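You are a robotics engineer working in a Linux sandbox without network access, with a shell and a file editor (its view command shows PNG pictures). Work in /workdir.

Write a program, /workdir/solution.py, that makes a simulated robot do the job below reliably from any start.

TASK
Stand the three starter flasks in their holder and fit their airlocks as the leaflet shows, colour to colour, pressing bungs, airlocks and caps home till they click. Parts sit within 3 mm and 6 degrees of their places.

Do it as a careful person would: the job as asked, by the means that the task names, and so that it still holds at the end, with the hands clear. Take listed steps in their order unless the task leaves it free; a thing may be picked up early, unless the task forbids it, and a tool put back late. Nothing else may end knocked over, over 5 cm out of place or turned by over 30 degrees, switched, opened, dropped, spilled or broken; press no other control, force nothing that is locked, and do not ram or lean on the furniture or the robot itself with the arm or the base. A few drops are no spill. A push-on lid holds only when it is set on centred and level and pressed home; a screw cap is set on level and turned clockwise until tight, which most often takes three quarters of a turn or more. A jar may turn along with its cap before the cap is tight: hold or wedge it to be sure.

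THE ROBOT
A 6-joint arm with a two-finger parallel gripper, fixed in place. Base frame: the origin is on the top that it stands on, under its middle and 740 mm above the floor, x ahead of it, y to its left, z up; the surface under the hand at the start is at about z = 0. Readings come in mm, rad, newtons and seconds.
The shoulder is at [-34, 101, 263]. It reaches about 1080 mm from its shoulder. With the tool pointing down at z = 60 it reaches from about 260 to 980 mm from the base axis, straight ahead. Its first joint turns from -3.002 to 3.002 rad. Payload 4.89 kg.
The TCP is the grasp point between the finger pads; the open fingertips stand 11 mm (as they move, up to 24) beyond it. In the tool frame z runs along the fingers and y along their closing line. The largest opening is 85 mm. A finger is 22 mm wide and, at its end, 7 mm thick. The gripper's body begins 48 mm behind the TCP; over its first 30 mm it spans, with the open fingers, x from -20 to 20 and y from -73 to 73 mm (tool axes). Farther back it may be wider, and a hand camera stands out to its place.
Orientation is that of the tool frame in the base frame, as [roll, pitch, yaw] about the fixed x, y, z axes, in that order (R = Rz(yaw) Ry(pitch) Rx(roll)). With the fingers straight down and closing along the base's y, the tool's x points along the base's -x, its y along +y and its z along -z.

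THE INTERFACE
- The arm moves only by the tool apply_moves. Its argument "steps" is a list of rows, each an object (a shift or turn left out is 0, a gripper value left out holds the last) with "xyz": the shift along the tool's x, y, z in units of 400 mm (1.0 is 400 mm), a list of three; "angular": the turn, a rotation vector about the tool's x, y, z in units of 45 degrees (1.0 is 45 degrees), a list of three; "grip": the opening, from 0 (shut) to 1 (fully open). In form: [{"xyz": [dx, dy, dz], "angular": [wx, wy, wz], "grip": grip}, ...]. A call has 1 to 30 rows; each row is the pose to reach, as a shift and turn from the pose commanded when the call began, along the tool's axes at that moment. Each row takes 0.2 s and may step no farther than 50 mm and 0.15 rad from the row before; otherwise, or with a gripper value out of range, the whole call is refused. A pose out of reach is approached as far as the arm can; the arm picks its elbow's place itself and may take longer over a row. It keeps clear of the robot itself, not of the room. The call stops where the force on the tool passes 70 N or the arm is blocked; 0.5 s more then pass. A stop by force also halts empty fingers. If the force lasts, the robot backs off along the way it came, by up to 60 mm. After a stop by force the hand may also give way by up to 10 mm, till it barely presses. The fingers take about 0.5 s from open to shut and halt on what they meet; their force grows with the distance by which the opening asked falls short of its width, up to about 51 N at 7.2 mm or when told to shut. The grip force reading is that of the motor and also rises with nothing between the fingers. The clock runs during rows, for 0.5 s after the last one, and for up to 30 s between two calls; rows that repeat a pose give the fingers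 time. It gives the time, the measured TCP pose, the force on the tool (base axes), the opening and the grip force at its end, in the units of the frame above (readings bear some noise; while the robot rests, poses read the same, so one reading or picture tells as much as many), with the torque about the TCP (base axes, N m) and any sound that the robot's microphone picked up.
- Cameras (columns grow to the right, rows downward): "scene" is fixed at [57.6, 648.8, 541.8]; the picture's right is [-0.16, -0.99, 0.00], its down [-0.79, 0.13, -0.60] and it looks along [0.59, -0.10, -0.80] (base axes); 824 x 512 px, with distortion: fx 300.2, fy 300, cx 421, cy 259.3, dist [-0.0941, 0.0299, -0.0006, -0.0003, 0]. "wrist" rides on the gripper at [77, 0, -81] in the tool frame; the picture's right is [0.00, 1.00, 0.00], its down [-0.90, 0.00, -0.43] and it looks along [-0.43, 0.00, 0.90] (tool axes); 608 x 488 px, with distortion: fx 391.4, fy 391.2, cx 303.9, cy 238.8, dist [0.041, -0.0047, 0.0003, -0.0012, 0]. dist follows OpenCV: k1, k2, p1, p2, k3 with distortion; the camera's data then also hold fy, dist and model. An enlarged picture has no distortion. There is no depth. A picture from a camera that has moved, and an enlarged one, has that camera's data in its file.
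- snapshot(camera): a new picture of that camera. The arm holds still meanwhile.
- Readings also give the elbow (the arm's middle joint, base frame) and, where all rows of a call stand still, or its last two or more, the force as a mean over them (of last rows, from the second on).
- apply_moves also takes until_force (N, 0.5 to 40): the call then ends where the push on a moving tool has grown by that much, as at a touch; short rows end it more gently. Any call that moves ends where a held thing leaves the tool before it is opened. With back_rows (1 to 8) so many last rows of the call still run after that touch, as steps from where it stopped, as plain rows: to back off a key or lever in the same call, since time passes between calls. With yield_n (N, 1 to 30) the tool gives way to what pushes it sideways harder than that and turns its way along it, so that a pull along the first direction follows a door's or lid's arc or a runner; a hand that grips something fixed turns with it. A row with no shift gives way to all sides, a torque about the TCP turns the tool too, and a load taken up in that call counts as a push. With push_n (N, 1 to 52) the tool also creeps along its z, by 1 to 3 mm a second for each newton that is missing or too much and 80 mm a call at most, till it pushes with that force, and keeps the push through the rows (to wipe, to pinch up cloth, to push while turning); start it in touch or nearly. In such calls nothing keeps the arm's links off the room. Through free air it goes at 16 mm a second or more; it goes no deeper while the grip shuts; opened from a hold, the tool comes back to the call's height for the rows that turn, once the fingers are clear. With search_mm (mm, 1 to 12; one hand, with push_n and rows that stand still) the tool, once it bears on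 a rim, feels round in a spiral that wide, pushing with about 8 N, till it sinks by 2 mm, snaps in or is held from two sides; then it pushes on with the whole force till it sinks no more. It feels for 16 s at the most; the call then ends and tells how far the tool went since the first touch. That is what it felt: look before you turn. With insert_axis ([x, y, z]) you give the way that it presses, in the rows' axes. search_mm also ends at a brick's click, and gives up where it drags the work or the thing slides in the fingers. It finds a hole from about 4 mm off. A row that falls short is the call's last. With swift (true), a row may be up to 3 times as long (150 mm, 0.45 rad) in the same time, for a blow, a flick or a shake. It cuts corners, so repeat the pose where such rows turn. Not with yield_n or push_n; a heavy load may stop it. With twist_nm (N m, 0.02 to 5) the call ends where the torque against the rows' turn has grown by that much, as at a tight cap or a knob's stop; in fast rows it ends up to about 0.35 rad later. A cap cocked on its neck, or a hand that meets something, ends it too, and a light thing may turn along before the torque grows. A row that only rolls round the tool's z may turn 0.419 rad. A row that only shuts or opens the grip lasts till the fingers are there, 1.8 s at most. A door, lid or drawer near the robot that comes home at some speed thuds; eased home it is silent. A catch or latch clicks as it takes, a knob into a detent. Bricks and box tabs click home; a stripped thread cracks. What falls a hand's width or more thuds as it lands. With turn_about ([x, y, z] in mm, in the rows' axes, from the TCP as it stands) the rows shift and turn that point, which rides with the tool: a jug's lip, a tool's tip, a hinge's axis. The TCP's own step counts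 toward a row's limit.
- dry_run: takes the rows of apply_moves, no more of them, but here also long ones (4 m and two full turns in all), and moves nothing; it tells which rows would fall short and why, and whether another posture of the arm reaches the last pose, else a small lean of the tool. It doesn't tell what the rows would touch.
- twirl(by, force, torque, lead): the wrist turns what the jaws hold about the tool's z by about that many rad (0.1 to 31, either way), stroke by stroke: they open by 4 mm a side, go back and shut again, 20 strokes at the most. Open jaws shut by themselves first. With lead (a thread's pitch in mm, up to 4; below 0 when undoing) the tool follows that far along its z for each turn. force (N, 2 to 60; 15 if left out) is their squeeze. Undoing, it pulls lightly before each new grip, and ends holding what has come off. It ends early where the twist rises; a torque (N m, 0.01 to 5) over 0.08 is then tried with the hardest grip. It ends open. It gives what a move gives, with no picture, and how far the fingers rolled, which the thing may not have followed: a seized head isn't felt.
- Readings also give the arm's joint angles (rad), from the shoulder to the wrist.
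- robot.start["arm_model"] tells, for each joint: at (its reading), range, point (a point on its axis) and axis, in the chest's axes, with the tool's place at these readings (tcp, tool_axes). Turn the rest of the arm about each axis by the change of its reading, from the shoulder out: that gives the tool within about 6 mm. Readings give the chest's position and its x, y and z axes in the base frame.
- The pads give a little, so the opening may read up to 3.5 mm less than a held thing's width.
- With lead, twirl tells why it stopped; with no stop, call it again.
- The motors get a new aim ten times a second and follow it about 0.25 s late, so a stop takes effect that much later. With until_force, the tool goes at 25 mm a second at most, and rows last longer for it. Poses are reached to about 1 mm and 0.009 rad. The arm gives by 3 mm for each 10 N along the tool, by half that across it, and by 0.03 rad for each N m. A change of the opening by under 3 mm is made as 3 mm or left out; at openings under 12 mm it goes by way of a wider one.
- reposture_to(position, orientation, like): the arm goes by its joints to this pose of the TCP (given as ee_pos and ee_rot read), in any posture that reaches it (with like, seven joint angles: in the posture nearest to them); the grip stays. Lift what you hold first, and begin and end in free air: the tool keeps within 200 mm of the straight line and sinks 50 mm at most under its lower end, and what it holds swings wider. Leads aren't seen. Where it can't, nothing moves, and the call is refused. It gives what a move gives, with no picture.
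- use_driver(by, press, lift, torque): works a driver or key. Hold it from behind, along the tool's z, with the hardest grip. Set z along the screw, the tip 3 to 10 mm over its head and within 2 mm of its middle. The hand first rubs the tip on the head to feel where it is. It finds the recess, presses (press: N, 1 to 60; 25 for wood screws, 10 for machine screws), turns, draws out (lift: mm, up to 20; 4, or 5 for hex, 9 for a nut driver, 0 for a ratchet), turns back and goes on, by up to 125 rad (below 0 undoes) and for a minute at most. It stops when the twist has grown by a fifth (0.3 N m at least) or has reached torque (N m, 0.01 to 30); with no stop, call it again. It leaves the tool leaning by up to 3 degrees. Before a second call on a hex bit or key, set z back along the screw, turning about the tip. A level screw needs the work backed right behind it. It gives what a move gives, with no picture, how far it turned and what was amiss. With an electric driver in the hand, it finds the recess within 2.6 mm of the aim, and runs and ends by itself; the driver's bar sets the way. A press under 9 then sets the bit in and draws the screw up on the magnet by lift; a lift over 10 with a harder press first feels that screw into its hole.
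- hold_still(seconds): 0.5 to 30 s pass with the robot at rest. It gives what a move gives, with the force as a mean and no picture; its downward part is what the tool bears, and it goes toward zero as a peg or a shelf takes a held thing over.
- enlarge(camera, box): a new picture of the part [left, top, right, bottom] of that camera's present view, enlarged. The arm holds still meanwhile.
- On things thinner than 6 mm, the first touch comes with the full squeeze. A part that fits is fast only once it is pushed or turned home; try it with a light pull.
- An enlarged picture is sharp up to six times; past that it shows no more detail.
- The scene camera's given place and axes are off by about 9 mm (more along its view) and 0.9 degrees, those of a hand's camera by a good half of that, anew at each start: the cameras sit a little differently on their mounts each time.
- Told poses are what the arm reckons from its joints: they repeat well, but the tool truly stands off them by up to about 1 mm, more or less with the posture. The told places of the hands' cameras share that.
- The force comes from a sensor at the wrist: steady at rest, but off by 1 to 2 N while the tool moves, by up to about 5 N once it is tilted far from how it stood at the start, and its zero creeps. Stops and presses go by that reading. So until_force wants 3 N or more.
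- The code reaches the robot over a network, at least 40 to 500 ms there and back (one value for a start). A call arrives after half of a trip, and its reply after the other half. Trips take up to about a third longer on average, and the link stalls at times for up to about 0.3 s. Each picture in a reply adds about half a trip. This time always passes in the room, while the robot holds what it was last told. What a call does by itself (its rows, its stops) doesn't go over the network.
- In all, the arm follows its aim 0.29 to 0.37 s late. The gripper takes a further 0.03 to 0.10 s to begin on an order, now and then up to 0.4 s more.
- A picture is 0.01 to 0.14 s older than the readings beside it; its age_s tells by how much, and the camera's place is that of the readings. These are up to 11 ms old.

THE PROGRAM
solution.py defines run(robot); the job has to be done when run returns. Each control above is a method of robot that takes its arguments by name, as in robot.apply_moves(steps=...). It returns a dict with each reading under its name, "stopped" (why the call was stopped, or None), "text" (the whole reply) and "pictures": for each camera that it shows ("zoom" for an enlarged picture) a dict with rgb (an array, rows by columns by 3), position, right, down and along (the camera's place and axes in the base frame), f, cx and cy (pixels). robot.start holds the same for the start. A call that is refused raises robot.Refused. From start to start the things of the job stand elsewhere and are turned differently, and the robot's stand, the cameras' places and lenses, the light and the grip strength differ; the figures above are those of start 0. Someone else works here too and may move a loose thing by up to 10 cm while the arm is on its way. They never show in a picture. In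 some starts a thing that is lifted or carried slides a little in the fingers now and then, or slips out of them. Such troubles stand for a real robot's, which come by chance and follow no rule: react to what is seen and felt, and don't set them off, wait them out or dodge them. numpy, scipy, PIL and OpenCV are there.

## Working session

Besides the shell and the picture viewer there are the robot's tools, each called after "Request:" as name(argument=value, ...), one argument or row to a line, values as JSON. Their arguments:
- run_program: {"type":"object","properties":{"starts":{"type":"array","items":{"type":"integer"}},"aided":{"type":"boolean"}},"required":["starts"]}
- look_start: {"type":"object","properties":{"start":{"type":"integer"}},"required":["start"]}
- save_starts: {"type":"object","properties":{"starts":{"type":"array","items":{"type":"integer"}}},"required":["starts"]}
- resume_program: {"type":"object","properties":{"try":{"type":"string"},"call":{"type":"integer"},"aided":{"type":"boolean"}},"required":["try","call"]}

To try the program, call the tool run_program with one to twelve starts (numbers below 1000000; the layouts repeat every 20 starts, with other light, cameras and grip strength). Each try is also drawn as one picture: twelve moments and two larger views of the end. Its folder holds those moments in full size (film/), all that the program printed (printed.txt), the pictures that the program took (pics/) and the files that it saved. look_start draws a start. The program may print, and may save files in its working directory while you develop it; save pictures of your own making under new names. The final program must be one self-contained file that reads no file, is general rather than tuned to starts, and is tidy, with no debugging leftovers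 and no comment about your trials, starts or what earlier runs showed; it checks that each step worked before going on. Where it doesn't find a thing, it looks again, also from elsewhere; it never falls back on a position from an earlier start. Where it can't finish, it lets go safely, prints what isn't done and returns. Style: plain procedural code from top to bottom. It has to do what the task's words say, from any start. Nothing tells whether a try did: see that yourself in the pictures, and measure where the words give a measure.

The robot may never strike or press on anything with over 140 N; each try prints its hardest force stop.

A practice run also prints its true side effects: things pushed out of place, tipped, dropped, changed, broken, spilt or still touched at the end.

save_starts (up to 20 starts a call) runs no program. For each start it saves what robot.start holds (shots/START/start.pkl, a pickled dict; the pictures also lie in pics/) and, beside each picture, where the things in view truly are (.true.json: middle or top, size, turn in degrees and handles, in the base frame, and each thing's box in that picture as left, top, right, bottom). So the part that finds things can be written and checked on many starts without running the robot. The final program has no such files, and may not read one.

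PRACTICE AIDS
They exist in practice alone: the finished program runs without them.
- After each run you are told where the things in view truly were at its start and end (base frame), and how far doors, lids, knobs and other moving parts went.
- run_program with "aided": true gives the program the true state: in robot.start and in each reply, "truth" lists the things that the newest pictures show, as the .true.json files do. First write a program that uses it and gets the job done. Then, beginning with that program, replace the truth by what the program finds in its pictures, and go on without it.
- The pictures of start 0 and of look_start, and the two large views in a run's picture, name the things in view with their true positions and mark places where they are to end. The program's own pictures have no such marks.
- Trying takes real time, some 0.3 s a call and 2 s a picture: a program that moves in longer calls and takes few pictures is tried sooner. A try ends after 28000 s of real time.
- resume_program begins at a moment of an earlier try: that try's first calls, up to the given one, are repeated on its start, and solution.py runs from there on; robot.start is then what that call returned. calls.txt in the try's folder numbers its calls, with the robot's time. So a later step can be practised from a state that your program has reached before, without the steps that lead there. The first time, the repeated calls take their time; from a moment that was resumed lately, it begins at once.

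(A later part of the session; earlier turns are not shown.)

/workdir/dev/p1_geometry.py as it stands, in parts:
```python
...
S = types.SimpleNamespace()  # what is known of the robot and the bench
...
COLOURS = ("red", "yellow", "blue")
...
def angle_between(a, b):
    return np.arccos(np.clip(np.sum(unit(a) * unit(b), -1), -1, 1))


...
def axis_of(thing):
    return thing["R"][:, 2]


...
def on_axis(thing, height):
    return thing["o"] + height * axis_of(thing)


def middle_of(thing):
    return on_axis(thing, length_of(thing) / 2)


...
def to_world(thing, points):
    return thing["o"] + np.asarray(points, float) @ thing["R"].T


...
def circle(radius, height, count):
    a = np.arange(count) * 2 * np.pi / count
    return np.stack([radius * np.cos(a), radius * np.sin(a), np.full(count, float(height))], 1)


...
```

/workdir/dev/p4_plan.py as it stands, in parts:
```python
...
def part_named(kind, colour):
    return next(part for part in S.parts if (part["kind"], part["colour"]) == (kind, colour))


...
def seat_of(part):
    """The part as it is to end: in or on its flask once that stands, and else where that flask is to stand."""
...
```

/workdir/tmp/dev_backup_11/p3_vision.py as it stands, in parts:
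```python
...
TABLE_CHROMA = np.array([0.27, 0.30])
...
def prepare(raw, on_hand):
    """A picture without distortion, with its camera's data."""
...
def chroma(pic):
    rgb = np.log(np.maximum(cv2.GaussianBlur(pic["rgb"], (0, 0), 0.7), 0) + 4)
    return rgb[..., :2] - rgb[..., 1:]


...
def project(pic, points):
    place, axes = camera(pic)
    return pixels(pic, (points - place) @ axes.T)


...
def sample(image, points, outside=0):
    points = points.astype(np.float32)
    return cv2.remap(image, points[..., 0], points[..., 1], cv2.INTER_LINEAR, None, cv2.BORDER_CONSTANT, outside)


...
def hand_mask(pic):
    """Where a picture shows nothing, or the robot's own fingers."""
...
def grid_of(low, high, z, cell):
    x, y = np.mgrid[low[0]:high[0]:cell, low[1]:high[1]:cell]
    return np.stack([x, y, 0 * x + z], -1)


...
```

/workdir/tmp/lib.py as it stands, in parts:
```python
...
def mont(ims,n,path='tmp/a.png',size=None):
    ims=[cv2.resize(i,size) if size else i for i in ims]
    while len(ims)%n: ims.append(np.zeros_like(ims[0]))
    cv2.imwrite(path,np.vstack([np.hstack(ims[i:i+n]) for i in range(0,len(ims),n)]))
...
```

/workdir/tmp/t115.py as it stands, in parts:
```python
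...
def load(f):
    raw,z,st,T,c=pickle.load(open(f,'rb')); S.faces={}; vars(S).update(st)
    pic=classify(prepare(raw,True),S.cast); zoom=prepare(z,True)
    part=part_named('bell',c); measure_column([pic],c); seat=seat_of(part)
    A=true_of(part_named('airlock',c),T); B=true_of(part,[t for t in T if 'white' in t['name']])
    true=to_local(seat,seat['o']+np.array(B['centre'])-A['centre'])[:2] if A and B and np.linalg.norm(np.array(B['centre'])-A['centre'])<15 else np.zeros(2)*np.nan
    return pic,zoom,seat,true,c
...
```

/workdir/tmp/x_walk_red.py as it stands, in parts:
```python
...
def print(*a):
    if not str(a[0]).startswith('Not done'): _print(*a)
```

View /workdir/tmp/a.png

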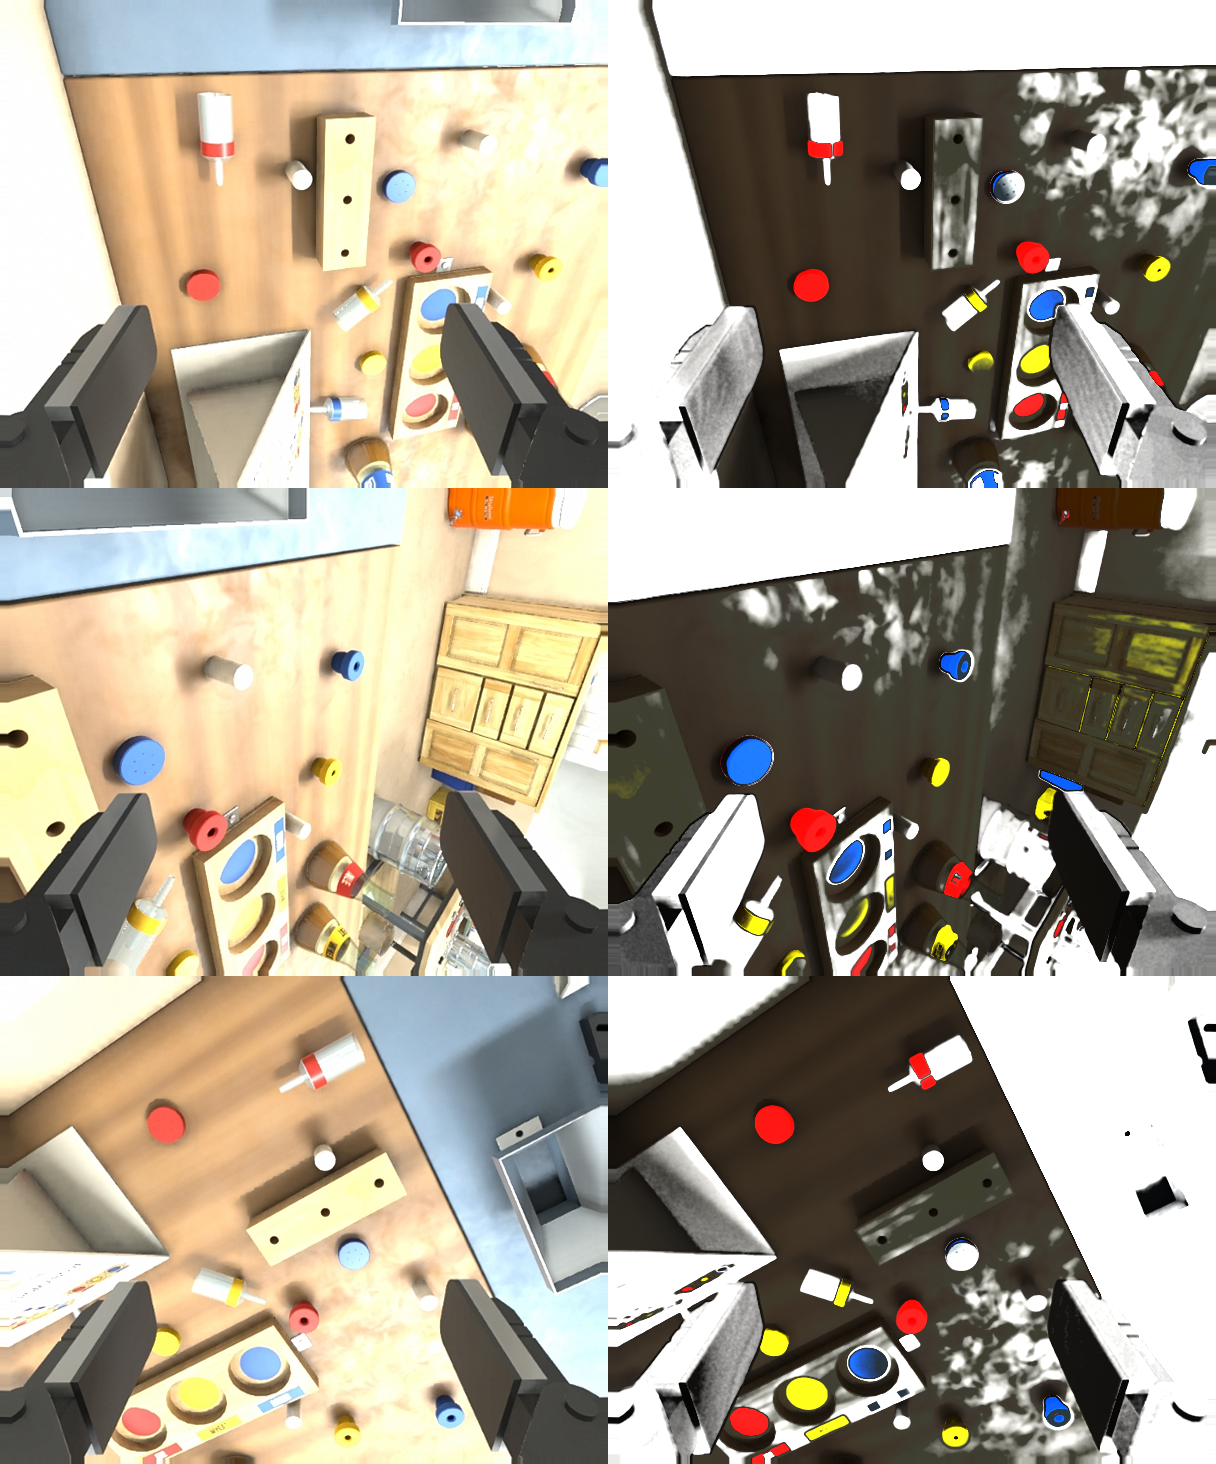

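```bash
cd /workdir; ls -d runs/*/log | wc -l; ls -d runs/1[01]*/log | tr '\n' ' '; df -h /workdir | tail -1; cat > tmp/t151.py <<'E'
exec(open('/workdir/tmp/lib.py').read())
import glob
runs=sorted(glob.glob('runs/*/log'))
out={}
for r in runs:
    run=r.split('/')[1]
    if int(run[:3])<80: continue
    fs=sorted(glob.glob(r+'/p*.pkl'))
    if len(fs)<12: continue
    pics=[];st0=None
    try:
        for f in fs[:16]:
            raw,st,T=pickle.load(open(f,'rb'))
            if np.any(st['cast']!=0) or st.get('parts'):
                st0=st;break
            vars(S).update(st); pics.append(prepare(raw,True))
        if st0 is None or len(pics)<6: continue
        vars(S).update(st0)
        grid=to_world(S.holder,grid_of((-380,-300),(400,180),0,10.))
        smp=[]
        for p in pics:
            flat=project(p,grid); seen=sample(hand_mask(p).astype(np.float32),flat,1)<0.01
            smp.append(np.c_[sample(chroma(p),flat)[seen],sample(p['rgb'],flat)[seen]])
        smp=np.vstack(smp); out[run]=(S.cast.copy(),smp)
        ok=smp[:,2:].max(1)<240
        print(run,S.cast,'clipped %.2f'%(1-ok.mean()),np.median(smp[ok,:2],0)-TABLE_CHROMA, np.percentile(smp[ok,:2],70,axis=0)-TABLE_CHROMA,np.median(smp[:,2:],0))
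    except Exception as e: print(run,'ERR',e)
pickle.dump(out,open('tmp/casts.pkl','wb'))
E
python3 tmp/t151.py > tmp/t151.txt; wc -l tmp/t151.txt; sort -k3,3 tmp/t151.txt | awk '{print}' | python3 -c "
import sys,re
L=[l for l in sys.stdin if 'ERR' not in l]
L.sort(key=lambda l: sum(map(float,re.findall(r'\[(.*?)\]',l)[0].split())))
print(''.join(L[:25])); print(''.join(L[len(L)//2-4:len(L)//2+4])); print(''.join(L[-10:]))"
```

```text
291
runs/100_start1085/log runs/100_start1086/log runs/100_start1089/log runs/100_start1092/log runs/101_start1085/log runs/101_start1086/log runs/101_start1092/log runs/102_start1085/log runs/102_start1086/log runs/102_start1092/log runs/102_start1093/log runs/103_start1094/log runs/103_start1095/log runs/103_start1098/log runs/103_start1099/log runs/103_start1100/log runs/103_start1104/log runs/105_start1109/log runs/105_start1112/log runs/105_start1115/log runs/105_start1120/log runs/106_start1121/log runs/106_start1123/log runs/106_start1124/log runs/106_start1125/log runs/106_start1126/log runs/106_start1127/log runs/106_start1128/log runs/106_start1130/log runs/106_start1131/log runs/106_start1135/log runs/107_start1136/log runs/107_start1137/log runs/107_start1138/log runs/107_start1139/log runs/107_start1140/log runs/107_start1141/log runs/107_start1143/log runs/107_start1144/log runs/107_start1145/log runs/107_start1146/log runs/107_start1147/log runs/107_start1148/log runs/109_start1149/log runs/109_start1169/log runs/109_start1189/log runs/109_start1209/log runs/110_start1149/log runs/110_start1161/log runs/110_start1164/log runs/110_start1209/log runs/110_start1229/log runs/110_start1249/log runs/111_start1150/log runs/111_start1151/log runs/111_start1152/log runs/111_start1153/log runs/111_start1154/log runs/111_start1155/log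 runs/111_start1156/log runs/111_start1157/log runs/111_start1158/log runs/111_start1159/log runs/111_start1209/log runs/111_start1269/log /dev/vda        252G   22G   60G  28% /
115 tmp/t151.txt
107_start1144 [-0.23 -0.08] clipped 0.02 [-0.23 -0.07] [-0.2  -0.04] [157.68 149.12 116.76]
089_start1069 [-0.14 -0.1 ] clipped 0.00 [-0.13 -0.08] [-0.11 -0.05] [110.47  94.34  74.87]
109_start1209 [-0.18 -0.04] clipped 0.77 [-0.05  0.01] [-0.03  0.04] [254.51 229.   172.5 ]
110_start1209 [-0.18 -0.04] clipped 0.77 [-0.05  0.01] [-0.04  0.04] [254.5  227.37 170.85]
111_start1209 [-0.18 -0.04] clipped 0.77 [-0.05  0.01] [-0.04  0.04] [254.5  227.21 170.72]
099_start1077 [-0.13 -0.09] clipped 0.00 [-0.13 -0.08] [-0.11 -0.05] [127.49 108.79  87.41]
089_start1066 [-0.11 -0.11] clipped 0.00 [-0.11 -0.1 ] [-0.09 -0.07] [135.85 113.21  90.83]
096_start1073 [-0.1  -0.11] clipped 0.00 [-0.1  -0.09] [-0.07 -0.05] [130.56 106.5   86.  ]
097_start1073 [-0.1  -0.11] clipped 0.00 [-0.1  -0.09] [-0.07 -0.05] [130.63 106.45  85.97]
098_start1073 [-0.1  -0.11] clipped 0.00 [-0.1  -0.09] [-0.07 -0.05] [130.58 106.47  86.  ]
086_start1047 [-0.13 -0.08] clipped 0.00 [-0.12 -0.07] [-0.1  -0.03] [112.32  94.91  75.17]
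099_start1078 [-0.11 -0.1 ] clipped 0.00 [-0.11 -0.09] [-0.09 -0.05] [125.41 104.44  84.3 ]
089_start1070 [-0.13 -0.07] clipped 0.00 [-0.13 -0.06] [-0.11 -0.03] [136.14 116.3   91.58]
099_start1084 [-0.12 -0.08] clipped 0.01 [-0.12 -0.07] [-0.09 -0.03] [150.1  127.02  99.38]
110_start1249 [-0.11 -0.09] clipped 0.01 [-0.11 -0.08] [-0.08 -0.05] [156.05 130.98 103.45]
106_start1130 [-0.13 -0.05] clipped 0.01 [-0.12 -0.04] [-0.1 -0. ] [151.4  127.77  97.11]
088_start1055 [-0.11 -0.07] clipped 0.00 [-0.11 -0.07] [-0.09 -0.04] [130.57 109.18  85.41]
089_start1065 [-0.09 -0.09] clipped 0.01 [-0.09 -0.08] [-0.06 -0.05] [148.54 121.69  96.77]
088_start1057 [-0.12 -0.05] clipped 0.01 [-0.11 -0.05] [-0.09 -0.01] [159.31 134.26 104.46]
103_start1100 [-0.11 -0.06] clipped 0.00 [-0.1  -0.04] [-0.08 -0.01] [126.73 104.99  80.01]
106_start1125 [-0.1  -0.06] clipped 0.00 [-0.09 -0.05] [-0.07 -0.02] [134.73 110.55  85.51]
105_start1120 [-0.07 -0.09] clipped 0.00 [-0.07 -0.07] [-0.05 -0.04] [116.66  93.8   74.19]
107_start1138 [-0.06 -0.1 ] clipped 0.00 [-0.06 -0.08] [-0.03 -0.05] [140.91 111.68  89.61]
106_start1123 [-0.1  -0.05] clipped 0.00 [-0.09 -0.04] [-0.06 -0.01] [145.46 119.64  90.93]
111_start1155 [-0.07 -0.08] clipped 0.01 [-0.07 -0.06] [-0.04 -0.03] [150.31 120.26  93.36]

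103_start1098 [-0.07 -0.01] clipped 0.00 [-0.07  0.  ] [-0.04  0.04] [139.28 111.41  81.35]
088_start1056 [-0.06 -0.02] clipped 0.00 [-0.06 -0.01] [-0.03  0.02] [141.41 112.33  82.74]
089_start1061 [-0.06 -0.02] clipped 0.06 [-0.06 -0.01] [-0.03  0.02] [175.87 141.04 104.81]
086_start1045 [-0.07 -0.  ] clipped 0.00 [-0.07  0.01] [-0.04  0.04] [136.97 109.53  79.38]
086_start1038 [-0.05 -0.02] clipped 0.00 [-0.05 -0.  ] [-0.02  0.03] [133.   103.84  76.79]
106_start1135 [-0.05 -0.02] clipped 0.00 [-0.05 -0.01] [-0.03  0.02] [131.29 103.23  76.7 ]
111_start1150 [-0.05 -0.02] clipped 0.00 [-0.05 -0.02] [-0.02  0.02] [133.12 104.22  77.79]
111_start1269 [-0.05 -0.02] clipped 0.00 [-0.05 -0.01] [-0.02  0.03] [137.35 107.28  78.44]

089_start1063 [-0.02  0.02] clipped 0.01 [-0.02  0.03] [-0.    0.06] [147.85 112.84  79.95]
111_start1157 [-0. -0.] clipped 0.00 [-0.  0.] [0.02 0.04] [119.8   89.32  65.  ]
100_start1086 [-0.02  0.03] clipped 0.01 [-0.02  0.04] [-0.    0.07] [155.48 118.37  81.82]
101_start1086 [-0.02  0.03] clipped 0.01 [-0.02  0.04] [0.   0.07] [154.6  117.54  81.28]
102_start1086 [-0.02  0.03] clipped 0.01 [-0.02  0.04] [0.   0.07] [154.6  117.46  81.19]
110_start1161 [-0.02  0.03] clipped 0.00 [-0.02  0.04] [0.01 0.07] [136.51 104.39  73.19]
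107_start1137 [-0.    0.03] clipped 0.00 [0.   0.04] [0.02 0.06] [146.16 109.56  77.5 ]
105_start1109 [-0.01  0.07] clipped 0.00 [-0.01  0.07] [0.02 0.11] [134.44 100.68  68.15]
107_start1143 [0.01 0.07] clipped 0.01 [0.01 0.07] [0.03 0.11] [154.83 114.99  77.51]
111_start1152 [0.1  0.06] clipped 0.02 [0.12 0.09] [0.14 0.12] [144.39  93.89  61.24]
```

```bash
cd /workdir; sort -k1,1 tmp/t151.txt | python3 -c "
import sys,re
L=[l for l in sys.stdin if 'ERR' not in l]
L.sort(key=lambda l: -float(l.split('clipped')[1].split()[0]))
print(''.join(L[:16]))
L.sort(key=lambda l: float(re.findall(r'\[(.*?)\]',l)[-1].split()[0]))
print(''.join(L[:6]))"; grep -n "bell\|OFFSET\|RECOVER\|hung" runs/111_start1209/full.txt | cut -c1-230 | tail -70
```

```text
109_start1209 [-0.18 -0.04] clipped 0.77 [-0.05  0.01] [-0.03  0.04] [254.51 229.   172.5 ]
110_start1209 [-0.18 -0.04] clipped 0.77 [-0.05  0.01] [-0.04  0.04] [254.5  227.37 170.85]
111_start1209 [-0.18 -0.04] clipped 0.77 [-0.05  0.01] [-0.04  0.04] [254.5  227.21 170.72]
086_start1046 [-0.05 -0.01] clipped 0.06 [-0.04 -0.  ] [-0.02  0.03] [174.73 137.74  99.54]
089_start1061 [-0.06 -0.02] clipped 0.06 [-0.06 -0.01] [-0.03  0.02] [175.87 141.04 104.81]
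106_start1128 [-0.04 -0.02] clipped 0.04 [-0.04 -0.01] [-0.01  0.02] [171.55 133.61  98.87]
089_start1060 [-0.05  0.01] clipped 0.03 [-0.05  0.01] [-0.03  0.05] [172.15 136.5   97.57]
103_start1095 [-0.04  0.03] clipped 0.03 [-0.03  0.04] [-0.01  0.07] [171.08 133.09  93.36]
100_start1089 [-0.07 -0.04] clipped 0.02 [-0.06 -0.03] [-0.04 -0.  ] [164.55 131.3   99.24]
107_start1144 [-0.23 -0.08] clipped 0.02 [-0.23 -0.07] [-0.2  -0.04] [157.68 149.12 116.76]
107_start1148 [-0.04 -0.06] clipped 0.02 [-0.04 -0.05] [-0.01 -0.02] [166.5  129.45 100.04]
109_start1169 [-0.05  0.03] clipped 0.02 [-0.05  0.03] [-0.02  0.06] [164.54 130.07  92.13]
111_start1152 [0.1  0.06] clipped 0.02 [0.12 0.09] [0.14 0.12] [144.39  93.89  61.24]
086_start1043 [-0.05 -0.01] clipped 0.01 [-0.04 -0.  ] [-0.01  0.03] [153.05 119.04  86.87]
086_start1044 [-0.04 -0.  ] clipped 0.01 [-0.04  0.01] [-0.01  0.04] [156.74 121.41  87.45]
087_start1002 [-0.02  0.  ] clipped 0.01 [-0.02  0.01] [0.01 0.04] [150.72 115.01  83.1 ]

088_start1054 [-0.03 -0.03] clipped 0.00 [-0.03 -0.02] [-0.    0.02] [106.91  82.02  60.94]
105_start1112 [-0.09 -0.01] clipped 0.00 [-0.08  0.02] [-0.06  0.05] [110.13  89.    63.79]
089_start1069 [-0.14 -0.1 ] clipped 0.00 [-0.13 -0.08] [-0.11 -0.05] [110.47  94.34  74.87]
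088_start1052 [-0.05  0.01] clipped 0.00 [-0.04  0.04] [-0.02  0.08] [110.83  85.35  58.49]
089_start1071 [-0.12 -0.03] clipped 0.00 [-0.12 -0.02] [-0.1   0.01] [111.36  93.63  70.15]
086_start1048 [-0.07  0.02] clipped 0.00 [-0.07  0.02] [-0.04  0.06] [112.12  89.83  64.07]

430:  load 452: shift [ 1.  -0.1  0.4] turn [-0.1  0.   0. ] [bell est [ 849.  -265.7  261.4] tilt 4.4 err [-1.  -0.7 -0.6] true tilt 4 z [240.0, 284.0]] [yellow airlock est [ 850.1 -265.4  179. ] tilt 4.6 err [-0.9 -0.4  0. ] tru
444:  hung 12 calls, tilt mrad 2.6 off [-0.1 -0.4 -0.3]
447:  RECOVER bell 468 [ 843.7 -272.6  321.4] 39.6
448:  SEARCH bell 468
452:  plan: none for bell
453:  plan: none for bell
454:  plan: none for bell
455:  RECOVER bell 474 [944.1 -81.6 149.7] 39.6
456:  SEARCH bell 474
460:  plan: none for bell
461:  plan: none for bell
462:  plan bell: lean -0 lowest 33 cost 0+5 open 39.5 away [-0.  0. 70.]
463:== aside bell blue call 480 t 827.9 cpu 136
464:  plan bell: lean -0 lowest 33 cost 0+5 open 39.5 away [-0.  0. 70.]
466:  look 482: moved 0 [bell est [ 746.8 -169.3   21. ] tilt 0.0 err [-1.2 -0.3  0. ] true tilt 0 z [0.0, 42.0]]
472:  load 488: shift [ 0.9 -0.2 -0.7] turn [ 0.1 -0.   0. ] [bell est [657.2 -76.9  69.3] tilt 0.7 err [-0.8  0.1  1.3] true tilt 1 z [47.0, 90.0]] [blue flask est [ 751.  -258.7   75.9] tilt 0.4 err [-1.  -0.7 -0.1] true tilt 0 
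477:  look 493: moved 0 [bell est [658.7 -78.3  21. ] tilt 0.0 err [-1.3 -0.3 -0. ] true tilt 0 z [0.0, 42.0]]
479:  done [bell est [658.6 -78.2  21. ] tilt 0.0 err [-1.4 -0.2 -0. ] true tilt 0 z [0.0, 42.0]]
480:  plan: none for bell
481:  plan: none for bell
482:  plan: none for bell
483:  RECOVER bell 495 [ 641.9 -107.1  202.6] 39.6
484:  SEARCH bell 495
488:  plan: none for bell
489:  plan: none for bell
490:  plan: none for bell
491:  RECOVER bell 501 [ 662.9 -242.1  135.8] 39.6
492:  SEARCH bell 501
496:  plan bell: lean 12 lowest 32 cost 15+2 open 39.5 away [-0.  14.6 68.5]
497:== fit bell yellow call 507 t 874.9 cpu 143
498:  plan bell: lean 12 lowest 32 cost 15+2 open 39.5 away [-0.  14.6 68.5]
500:  SEARCH bell 509
505:  look 517: moved 99 [bell est [ 747.1 -204.1   21. ] tilt 0.0 err [  87.1 -126.1   -0. ] true tilt 0 z [0.0, 42.0]]
506:  plan bell: lean 36 lowest 30 cost 21+11 open 39.5 away [-5.4 40.8 56.6]
508:  SEARCH bell 519
512:  look 525: moved 99 [bell est [ 916.3 -200.7   21. ] tilt 0.0 err [ -49.7   54.3 -164. ] true tilt 0 z [164.0, 206.0]]
513:  plan bell: lean 24 lowest 30 cost 18+5 open 39.5 away [-3.7 28.2 63.9]
515:  SEARCH bell 527
519:  look 533: moved 99 [bell est [ 798.7 -197.6   21. ] tilt 0.0 err [ 138.7 -119.6   -0. ] true tilt 0 z [0.0, 42.0]]
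520:  plan bell: lean 24 lowest 30 cost 18+3 open 39.5 away [-0.  28.5 63.9]
522:  look 535: moved 0 [bell est [ 797.6 -201.4   21. ] tilt 0.0 err [ 137.6 -123.4    0. ] true tilt 0 z [0.0, 42.0]]
527:  RECOVER bell 539 [ 797.6 -196.7   55.8] 40.0
529:  SEARCH bell 540
533:  plan bell: lean 24 lowest 30 cost 18+5 open 39.5 away [-3.7 28.2 63.9]
534:  plan bell: lean 24 lowest 30 cost 18+5 open 39.5 away [-3.7 28.2 63.9]
535:== aside bell yellow call 546 t 940.9 cpu 152
536:  plan bell: lean 24 lowest 30 cost 18+5 open 39.5 away [-3.7 28.2 63.9]
538:  SEARCH bell 548
542:  look 554: moved 99 [bell est [ 799.1 -197.6   21. ] tilt 0.0 err [ 139.1 -119.6    0. ] true tilt 0 z [0.0, 42.0]]
543:  plan bell: lean 24 lowest 30 cost 18+3 open 39.5 away [-0.  28.5 63.9]
545:  SEARCH bell 556
549:  look 562: moved 99 [bell est [ 916.5 -200.9   21. ] tilt 0.0 err [ -49.5   54.1 -164. ] true tilt 0 z [164.0, 206.0]]
550:  plan bell: lean 24 lowest 30 cost 18+5 open 39.5 away [-3.7 28.2 63.9]
552:  SEARCH bell 564
556:  look 570: moved 99 [bell est [ 748.5 -203.6   21. ] tilt 0.0 err [  88.5 -125.6   -0. ] true tilt 0 z [0.0, 42.0]]
557:  plan bell: lean 36 lowest 30 cost 21+9 open 39.5 away [ 0.  41.1 56.6]
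559:  look 572: moved 0 [bell est [ 748.8 -204.2   21. ] tilt 0.0 err [  88.8 -126.2   -0. ] true tilt 0 z [0.0, 42.0]]
564:  RECOVER bell 576 [ 748.7 -194.7   55.1] 40.0
576:  RECOVER red cap 584 [ 792.8 -498.2  304.8] 0.0
588:  RECOVER red cap 603 [1001.1 -296.1  326.7] 0.0
599:  RECOVER red cap 621 [ 575.3 -431.2  378.5] 0.0
610:  RECOVER red cap 639 [ 975.9 -338.   336.3] 0.0
621:  RECOVER red cap 657 [ 999.8 -298.1  326.5] 0.0
632:  RECOVER red cap 675 [ 575.6 -431.7  379. ] 0.0
643:  RECOVER red cap 693 [ 967.6 -150.8  357. ] 0.0
654:  RECOVER red cap 711 [1000.7 -297.8  326.2] 0.0
665:  RECOVER red cap 729 [ 597.7 -124.6  378.2] 0.0
676:  RECOVER red cap 747 [ 999.9 -298.3  325.9] 0.0
679:  FLASK red 751 [ 1.3 -1. ] 1.6 true [-0.3 -1. ] [967.0, -256.0, 76.0] 0 bell [966.0, -255.0, 185.0]
682:  FLASK blue 755 [-0.3  0.9] 1.0 true [-1.3  0.9] [752.0, -258.0, 76.0] 0 bell [660.0, -78.0, 21.0]
```

```bash
cd /workdir; sed -n 425,448p runs/111_start1209/full.txt | cut -c1-200; grep -n -B3 -A16 "RECOVER bell" runs/111_start1269/full.txt | cut -c1-200 | head -50; ls runs/111_start1209/log | grep "p04[0-9][0-9]" | tr '\n' ' '
```

```text
    447 t774.0 n3  p [ 499.9 -252.7   91.9] off [-0.3  0.2  2. ] F [0.3 0.7 0.6] T [-0.09, 0.07, 0.0] w 39.6  
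    448 t776.3 n2 {'until_force': 8} p [ 498.6 -252.6   56.6] off [-0.9  0.2  1.7] F [ 0.7 -0.3  0.7] T [0.05, 0.11, 0.02] w 39.6  
    449 t777.5 n1  p [ 498.5 -252.6   56.4] off [-1.   0.2  1.5] F [ 0.5 -0.4  1. ] T [0.06, 0.09, 0.01] w 21.6  
    450 t778.9 n3  p [ 498.5 -253.   102.5] off [-1.  -0.2  1.6] F [0.2 0.4 0. ] T [-0.05, 0.05, -0.01] w 21.6 h [ 499.2 -252.8   46.1]  
    451 t782.3 n12  p [ 846.4 -268.7  297. ] off [ 0.5 -0.2 -0. ] F [-0.1  0.  -0.2] T [-0.01, 0.0, -0.01] w 21.6 h [ 849.6 -264.8  240.8]  
  load 452: shift [ 1.  -0.1  0.4] turn [-0.1  0.   0. ] [bell est [ 849.  -265.7  261.4] tilt 4.4 err [-1.  -0.7 -0.6] true tilt 4 z [240.0, 284.0]] [yellow airlock est [ 850.1 -265.4  179. ] tilt 4.
    453 t783.8 n1  p [ 843.5 -273.5  287.5] off [ 0.5 -0.9  0.1] F [0.3 0.7 0.2] T [-0.1, 0.05, 0.0] w 21.6 h [ 847.6 -269.   231. ]  
    454 t785.8 n3 {'until_force': 4} p [ 844.1 -271.   262.1] off [ 0.3 -0.4 -0.2] F [0.8 0.4 0.5] T [-0.08, 0.13, 0.0] w 21.6 h [ 848.8 -266.7  205.7]  
    455 t787.0 n1 {'until_force': 4} p [ 847.4 -268.6  254.2] off [ 0.5 -0.9 -0.4] F [0.1 0.  0.4] T [-0.01, 0.02, 0.0] w 21.6 h [ 851.5 -264.1  197.7]  
    456 t788.2 n2  p [ 847.1 -268.7  254.3] off [ 0.2 -1.  -0.3] F [0.3 0.4 0.6] T [-0.07, 0.07, -0.02] w 21.6 h [ 851.5 -264.2  197.9]  
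    457 t789.4 n2  p [ 847.2 -267.6  254.8] off [0.3 0.1 0.2] F [0.3 0.1 0.1] T [-0.03, 0.06, -0.01] w 21.6 h [ 851.9 -263.4  198.4]  
    458 t790.6 n2  p [ 847.3 -268.3  254.2] off [ 0.4 -0.6 -0.4] F [ 0.2 -0.1  0.4] T [0.01, 0.04, -0.01] w 21.6 h [ 851.4 -263.9  197.7]  
    459 t791.9 n2  p [ 846.9 -267.6  254.5] off [ 0.   0.1 -0.1] F [0.5 0.1 0.1] T [-0.02, 0.08, -0.01] w 21.6 h [ 851.1 -263.4  198. ]  
    460 t793.1 n2  p [ 847.2 -268.6  254.4] off [ 0.3 -0.9 -0.2] F [0.9 0.4 0.1] T [-0.05, 0.14, -0.01] w 21.6 h [ 851.6 -264.   198. ]  
    461 t794.3 n2  p [ 847.4 -268.3  254.3] off [ 0.5 -0.6 -0.3] F [0.6 0.2 0.2] T [-0.03, 0.1, 0.0] w 21.6 h [ 851.6 -263.8  197.8]  
    462 t795.6 n2  p [ 847.1 -268.1  254.1] off [ 0.2 -0.4 -0.5] F [0.3 0.4 0.2] T [-0.07, 0.06, -0.02] w 21.6 h [ 851.6 -263.5  197.7]  
    463 t796.8 n2  p [ 847.2 -268.   253.8] off [ 0.3 -0.3 -0.8] F [0.3 0.6 0.7] T [-0.1, 0.06, 0.0] w 21.6 h [ 851.6 -263.7  197.3]  
    464 t798.1 n2  p [ 847.3 -268.1  254.5] off [ 0.4 -0.4 -0.1] F [0.4 0.8 0.2] T [-0.13, 0.08, -0.01] w 21.6 h [ 851.6 -263.7  198. ]  
    465 t799.2 n1 {'until_force': 4} p [ 847.3 -268.1  251.2] off [ 0.3 -0.7 -0.4] F [0.2 0.7 0.7] T [-0.1, 0.05, -0.02] w 21.6 h [ 851.7 -263.8  194.7]  
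  hung 12 calls, tilt mrad 2.6 off [-0.1 -0.4 -0.3]
    466 t800.4 n1  p [ 847.3 -268.2  251.2] off [ 0.3 -0.8 -0.4] F [0.1 0.4 0.6] T [-0.07, 0.03, -0.01] w 39.6  
    467 t802.2 n5  p [ 844.1 -272.4  321. ] off [ 0.5 -1.1 -0.4] F [ 0.1  0.5 -0.3] T [-0.08, 0.04, -0.01] w 39.6  
  RECOVER bell 468 [ 843.7 -272.6  321.4] 39.6
  SEARCH bell 468
241-    200 t374.0 n1  p [ 524.3 -482.2   56.2] off [-0.6 -0.6  1.5] F [-0.8 -0.7  0.4] T [0.08, -0.12, -0.05] w 21.6  
242-    201 t375.3 n3  p [ 525.4 -481.9  102.6] off [ 0.5 -0.3  1.9] F [-0.7 -0.6 -1. ] T [0.15, -0.11, -0.03] w 21.6 h [ 526.6 -477.1   46.4]  
243-    202 t377.1 n15  p [ 706.  -468.3  173.6] off [0. 0. 0.] F [-1.3 -0.9 -0.4] T [0.12, -0.21, -0.04] w 0.0 h [ 704.5 -468.8  117.2]  stopped in row 5: the held thing left the tool; the commande
244:  RECOVER bell 202 [ 706.  -468.3  173.6] 0.0
245-    203 t378.4 n3  p [ 705.7 -468.2  213.4] off [-0.3  0.1 -0.2] F [-1.  -0.4 -0.9] T [0.09, -0.15, -0.03] w 0.0  
246-  SEARCH bell 203
247-    204 t379.5 n2  p [ 683.6 -485.5  301.6] off [-0.4 -0.1  0.7] F [-0.2  0.4 -1.3] T [-0.02, -0.06, -0.05] w 0.0  
248-    206 t381.3 n4  p [ 754.8 -383.8  223.1] off [ 0.1  0.2 -0.2] F [ 0.2 -0.4 -0.4] T [0.05, 0.03, 0.02] w 0.0  
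249-    208 t383.2 n3  p [ 740.1 -430.4  152.7] off [-0.3 -0.4  0.1] F [1.8 0.3 0.4] T [-0.02, 0.23, -0.1] w 0.0  
250-  plan: none for bell
251-  plan bell: lean 90 lowest 12 cost 54+1 open 39.5 away [-4.9  7.7 69.4]
252-== aside bell red call 209 t 383.2 cpu 80
253-  plan bell: lean 90 lowest 12 cost 54+1 open 39.5 away [-4.9  7.7 69.4]
254-    210 t390.4 n20  p [ 678.1 -519.9   99.6] off [0.2 0.2 0.5] F [-0.3  0.2 -0.4] T [-0.01, -0.02, 0.01] w 40.0  
255-  look 211: moved 0 [bell est [ 680.9 -531.4   11. ] tilt 90.0 err [ 1.9  0.6 -0. ] true tilt 90 z [-4.0, 25.0]]
256-    212 t391.7 n2  p [ 679.  -524.7   63.8] off [-0.3  0.2 -0.1] F [-0.1  0.2 -0.7] T [-0.03, -0.01, 0.0] w 40.0  
257-    213 t393.8 n2 {'until_force': 8} p [ 681.6 -528.5   30. ] off [0.1 0.  0.2] F [-0.6 -0.4 -0.3] T [0.06, -0.07, 0.01] w 40.0  
258-    214 t395.1 n1  p [ 681.6 -528.4   30. ] off [0.1 0.1 0.2] F [-0.5 -0.4 -0.1] T [0.05, -0.07, 0.01] w 21.6  
259-    215 t396.4 n3  p [ 681.5 -528.3   76. ] off [-0.   0.2  0.2] F [ 0.5  0.5 -0.8] T [-0.07, 0.08, -0.04] w 21.6 h [ 663.1 -542.7   57.1]  
260-    217 t404.7 n33  p [ 478.  -119.9   76.3] off [-0.1  0.1  0.4] F [-0.8  0.1 -0.6] T [0.0, -0.11, 0.0] w 21.6 h [ 501.3 -122.6   57.4]  
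--
286-  hung 5 calls, tilt mrad 1.4 off [ 0.  -0.1 -0. ]
287-    240 t438.8 n1  p [ 962.4 -241.   247.5] off [-0.4 -0.8 -0.8] F [ 3.2 -0.7  0.9] T [0.16, 0.29, -0.34] w 39.6  
288-    241 t440.6 n5  p [ 938.4 -182.6  277.3] off [-0.2 -1.  -0.5] F [ 3.3 -0.6  0.6] T [0.12, 0.25, -0.35] w 39.6  
289:  RECOVER bell 242 [ 938.7 -181.1  276.2] 39.6
290-  SEARCH bell 242
291-    243 t444.5 n14  p [ 909.1 -231.6  295.1] off [-0.3  0.1 -0.4] F [-0.4  0.1 -0.9] T [0.04, -0.09, -0.03] w 39.6  
292-    245 t447.4 n10  p [ 881.6 -358.8  202.1] off [-0.3 -0.1 -0.5] F [-0.5 -0.3 -0.2] T [0.08, -0.04, 0.01] w 39.6  
293-    247 t452.0 n15  p [940.2 -46.1 268.4] off [-0.5 -0.1 -0.1] F [ 0.5 -0.5 -1.3] T [0.0, 0.02, -0.01] w 39.6  
294-    249 t455.7 n9  p [ 922.8 -247.9  344.9] off [-0.7 -0.5 -0.1] F [-0.4  0.1 -1.3] T [0.0, -0.07, -0.02] w 39.6  
295-    251 t456.8 n1  p [ 926.6 -251.9  314.3] off [-0.4 -0.9 -0.3] F [-1.   0.6 -0.8] T [-0.08, -0.17, -0.04] w 39.6  
296-  OFFSET red 253 [ 0.2  1.4 -0. ] 1.4 true [-0.  1.  0.]
297-  plan bell: lean -0 lowest 33 cost 0+0 open 39.5 away [ 0.  0. 70.]
298-== fit bell yellow call 253 t 456.8 cpu 86
299-  plan bell: lean -0 lowest 33 cost 0+0 open 39.5 away [ 0.  0. 70.]
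300-    254 t461.3 n14  p [ 501.3 -253.2  126.6] off [-0.3 -0.  -0.3] F [ 0.1 -0.2 -0.4] T [0.02, 0.01, 0.01] w 39.6  
301-  look 255: moved 0 [bell est [ 501.5 -253.6   21. ] tilt 0.0 err [ 0.5 -0.6  0. ] true tilt 0 z [0.0, 42.0]]
302-    256 t462.7 n2  p [ 501.2 -252.2   92. ] off [ 0.   0.1 -0. ] F [-0.1 -0.4 -0.2] T [0.06, -0.01, 0.02] w 39.6  
303-    257 t464.8 n2 {'until_force': 8} p [ 501.  -253.5   57. ] off [-0.5  0.2  0.1] F [-0.6  0.3 -0.4] T [-0.05, -0.07, 0.01] w 39.6  
304-    258 t465.9 n1  p [ 501.  -253.5   57.1] off [-0.5  0.2  0.2] F [-0.7 -0.2 -0.2] T [0.04, -0.08, -0.01] w 22.0  
305-    259 t467.2 n3  p [ 501.5 -253.6  102.5] off [ 0.   0.1 -0.4] F [-0.3  0.2 -0.9] T [-0.01, -0.04, -0.01] w 22.0 h [ 501.7 -253.1   45.4]  
p0403.pkl p0421.pkl p0423.pkl p0426.pkl p0429.pkl p0443.pkl p0446.pkl p0452.pkl p0468.pkl p0470.pkl p0472.pkl p0474.pkl p0476.pkl p0478.pkl p0480.pkl p0482.pkl p0488.pkl p0493.pkl p0495.pkl p0497.pkl p0499.pkl 
```

```bash
cd /workdir; cat > tmp/t152.py <<'E'
exec(open('/workdir/tmp/lib.py').read())
import glob
out=[]
for r in sorted(glob.glob('runs/*/log')):
    run=r.split('/')[1]
    if int(run[:3])<84: continue
    for f in sorted(glob.glob(r+'/p*.pkl')):
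        call=int(f[-8:-4])
        if call<100: continue
        try: raw,st,T=pickle.load(open(f,'rb'))
        except Exception: continue
        if raw is None or st['held'] is not None: continue
        S.faces={}; vars(S).update(st)
        pic=None
        for c in COLOURS:
            try:
                if part_named('airlock',c)['state']!='fitted' or part_named('cap',c)['state'] in('fitted','seated'): continue
            except Exception: continue
            seat=seat_of(part_named('bell',c))
            d=np.array(raw['position'])-on_axis(seat,42)
            ang=angle_between(d,axis_of(seat))
            if np.linalg.norm(d)>330 or ang>0.8: continue
            if pic is None: pic=prepare(raw,True); mask=hand_mask(pic)
            px=project(pic,on_axis(seat,42))
            if not(30<px[0]<578 and 30<px[1]<458) or mask[int(px[1]),int(px[0])]: continue
            bells=[t for t in T if 'bell' in t['name'] and np.linalg.norm(np.array(t['centre'])-middle_of(seat))<12]
            air=[t for t in T if 'banded airlock' in t['name'] and c in t['name'] and np.linalg.norm(np.array(t['centre'])-middle_of(seat))<20]
            caps=[t for t in T if 'cap' in t['name'] and np.linalg.norm(np.array(t['centre'])-on_axis(seat,56))<25]
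            if not air or caps: continue
            g=np.mgrid[-24:24:.5,-24:24:.5]; pts=to_world(seat,np.stack([g[0],g[1],0*g[0]+42],-1))
            patch=sample(pic['rgb'],project(pic,pts))
            light=[sample(pic["rgb"], project(pic, to_world(seat, circle(r, 42, 24)))[None])[0] for r in (7.5, 15)]
            out.append(dict(run=run,call=call,c=c,label=bool(bells),state=part_named('bell',c)['state'],ang=ang,dist=np.linalg.norm(d),patch=patch.astype(np.float16),light=np.array(light),cast=S.cast,dloc=d@seat['R']))
pickle.dump(out,open('tmp/bells.pkl','wb'))
print(len(out),sum(o['label'] for o in out))
E
time python3 tmp/t152.py
```

```text
1766 1483
real	0m44.642s
user	0m28.928s
sys	0m12.324s
```

```bash
cd /workdir; cat > tmp/t153.py <<'E'
exec(open('/workdir/tmp/lib.py').read())
O=pickle.load(open('tmp/bells.pkl','rb'))
for o in O: o['r']=np.median(o['light'][0][:,2])/np.median(o['light'][1][:,2])
P=[o for o in O if o['label']]; N=[o for o in O if not o['label']]
print(np.percentile([o['r'] for o in P],[0,.5,1,2,5,25,50]),np.percentile([o['r'] for o in N],[50,75,95,98,99,100]))
P.sort(key=lambda o:o['r']); N.sort(key=lambda o:-o['r'])
def tile(o):
    im=cv2.resize(np.clip(o['patch'].astype(np.float32)[:,:,::-1],0,255).astype(np.uint8),(140,140))
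    cv2.putText(im,f"{o['run'][:3]}.{o['run'][9:]}.{o['call']}",(1,10),0,0.38,(255,0,255),1)
    cv2.putText(im,f"{o['r']:.2f} a{o['ang']:.2f} d{o['dist']:.0f}",(1,136),0,0.38,(255,0,255),1)
    return im
mont([tile(o) for o in P[:27]+N[:18]+N[18::15][:18]],9)
E
python3 tmp/t153.py
```

```text
[1.02 1.09 1.12 1.21 1.32 1.53 1.74] [0.98 1.04 1.2  1.46 1.55 1.7 ]
```

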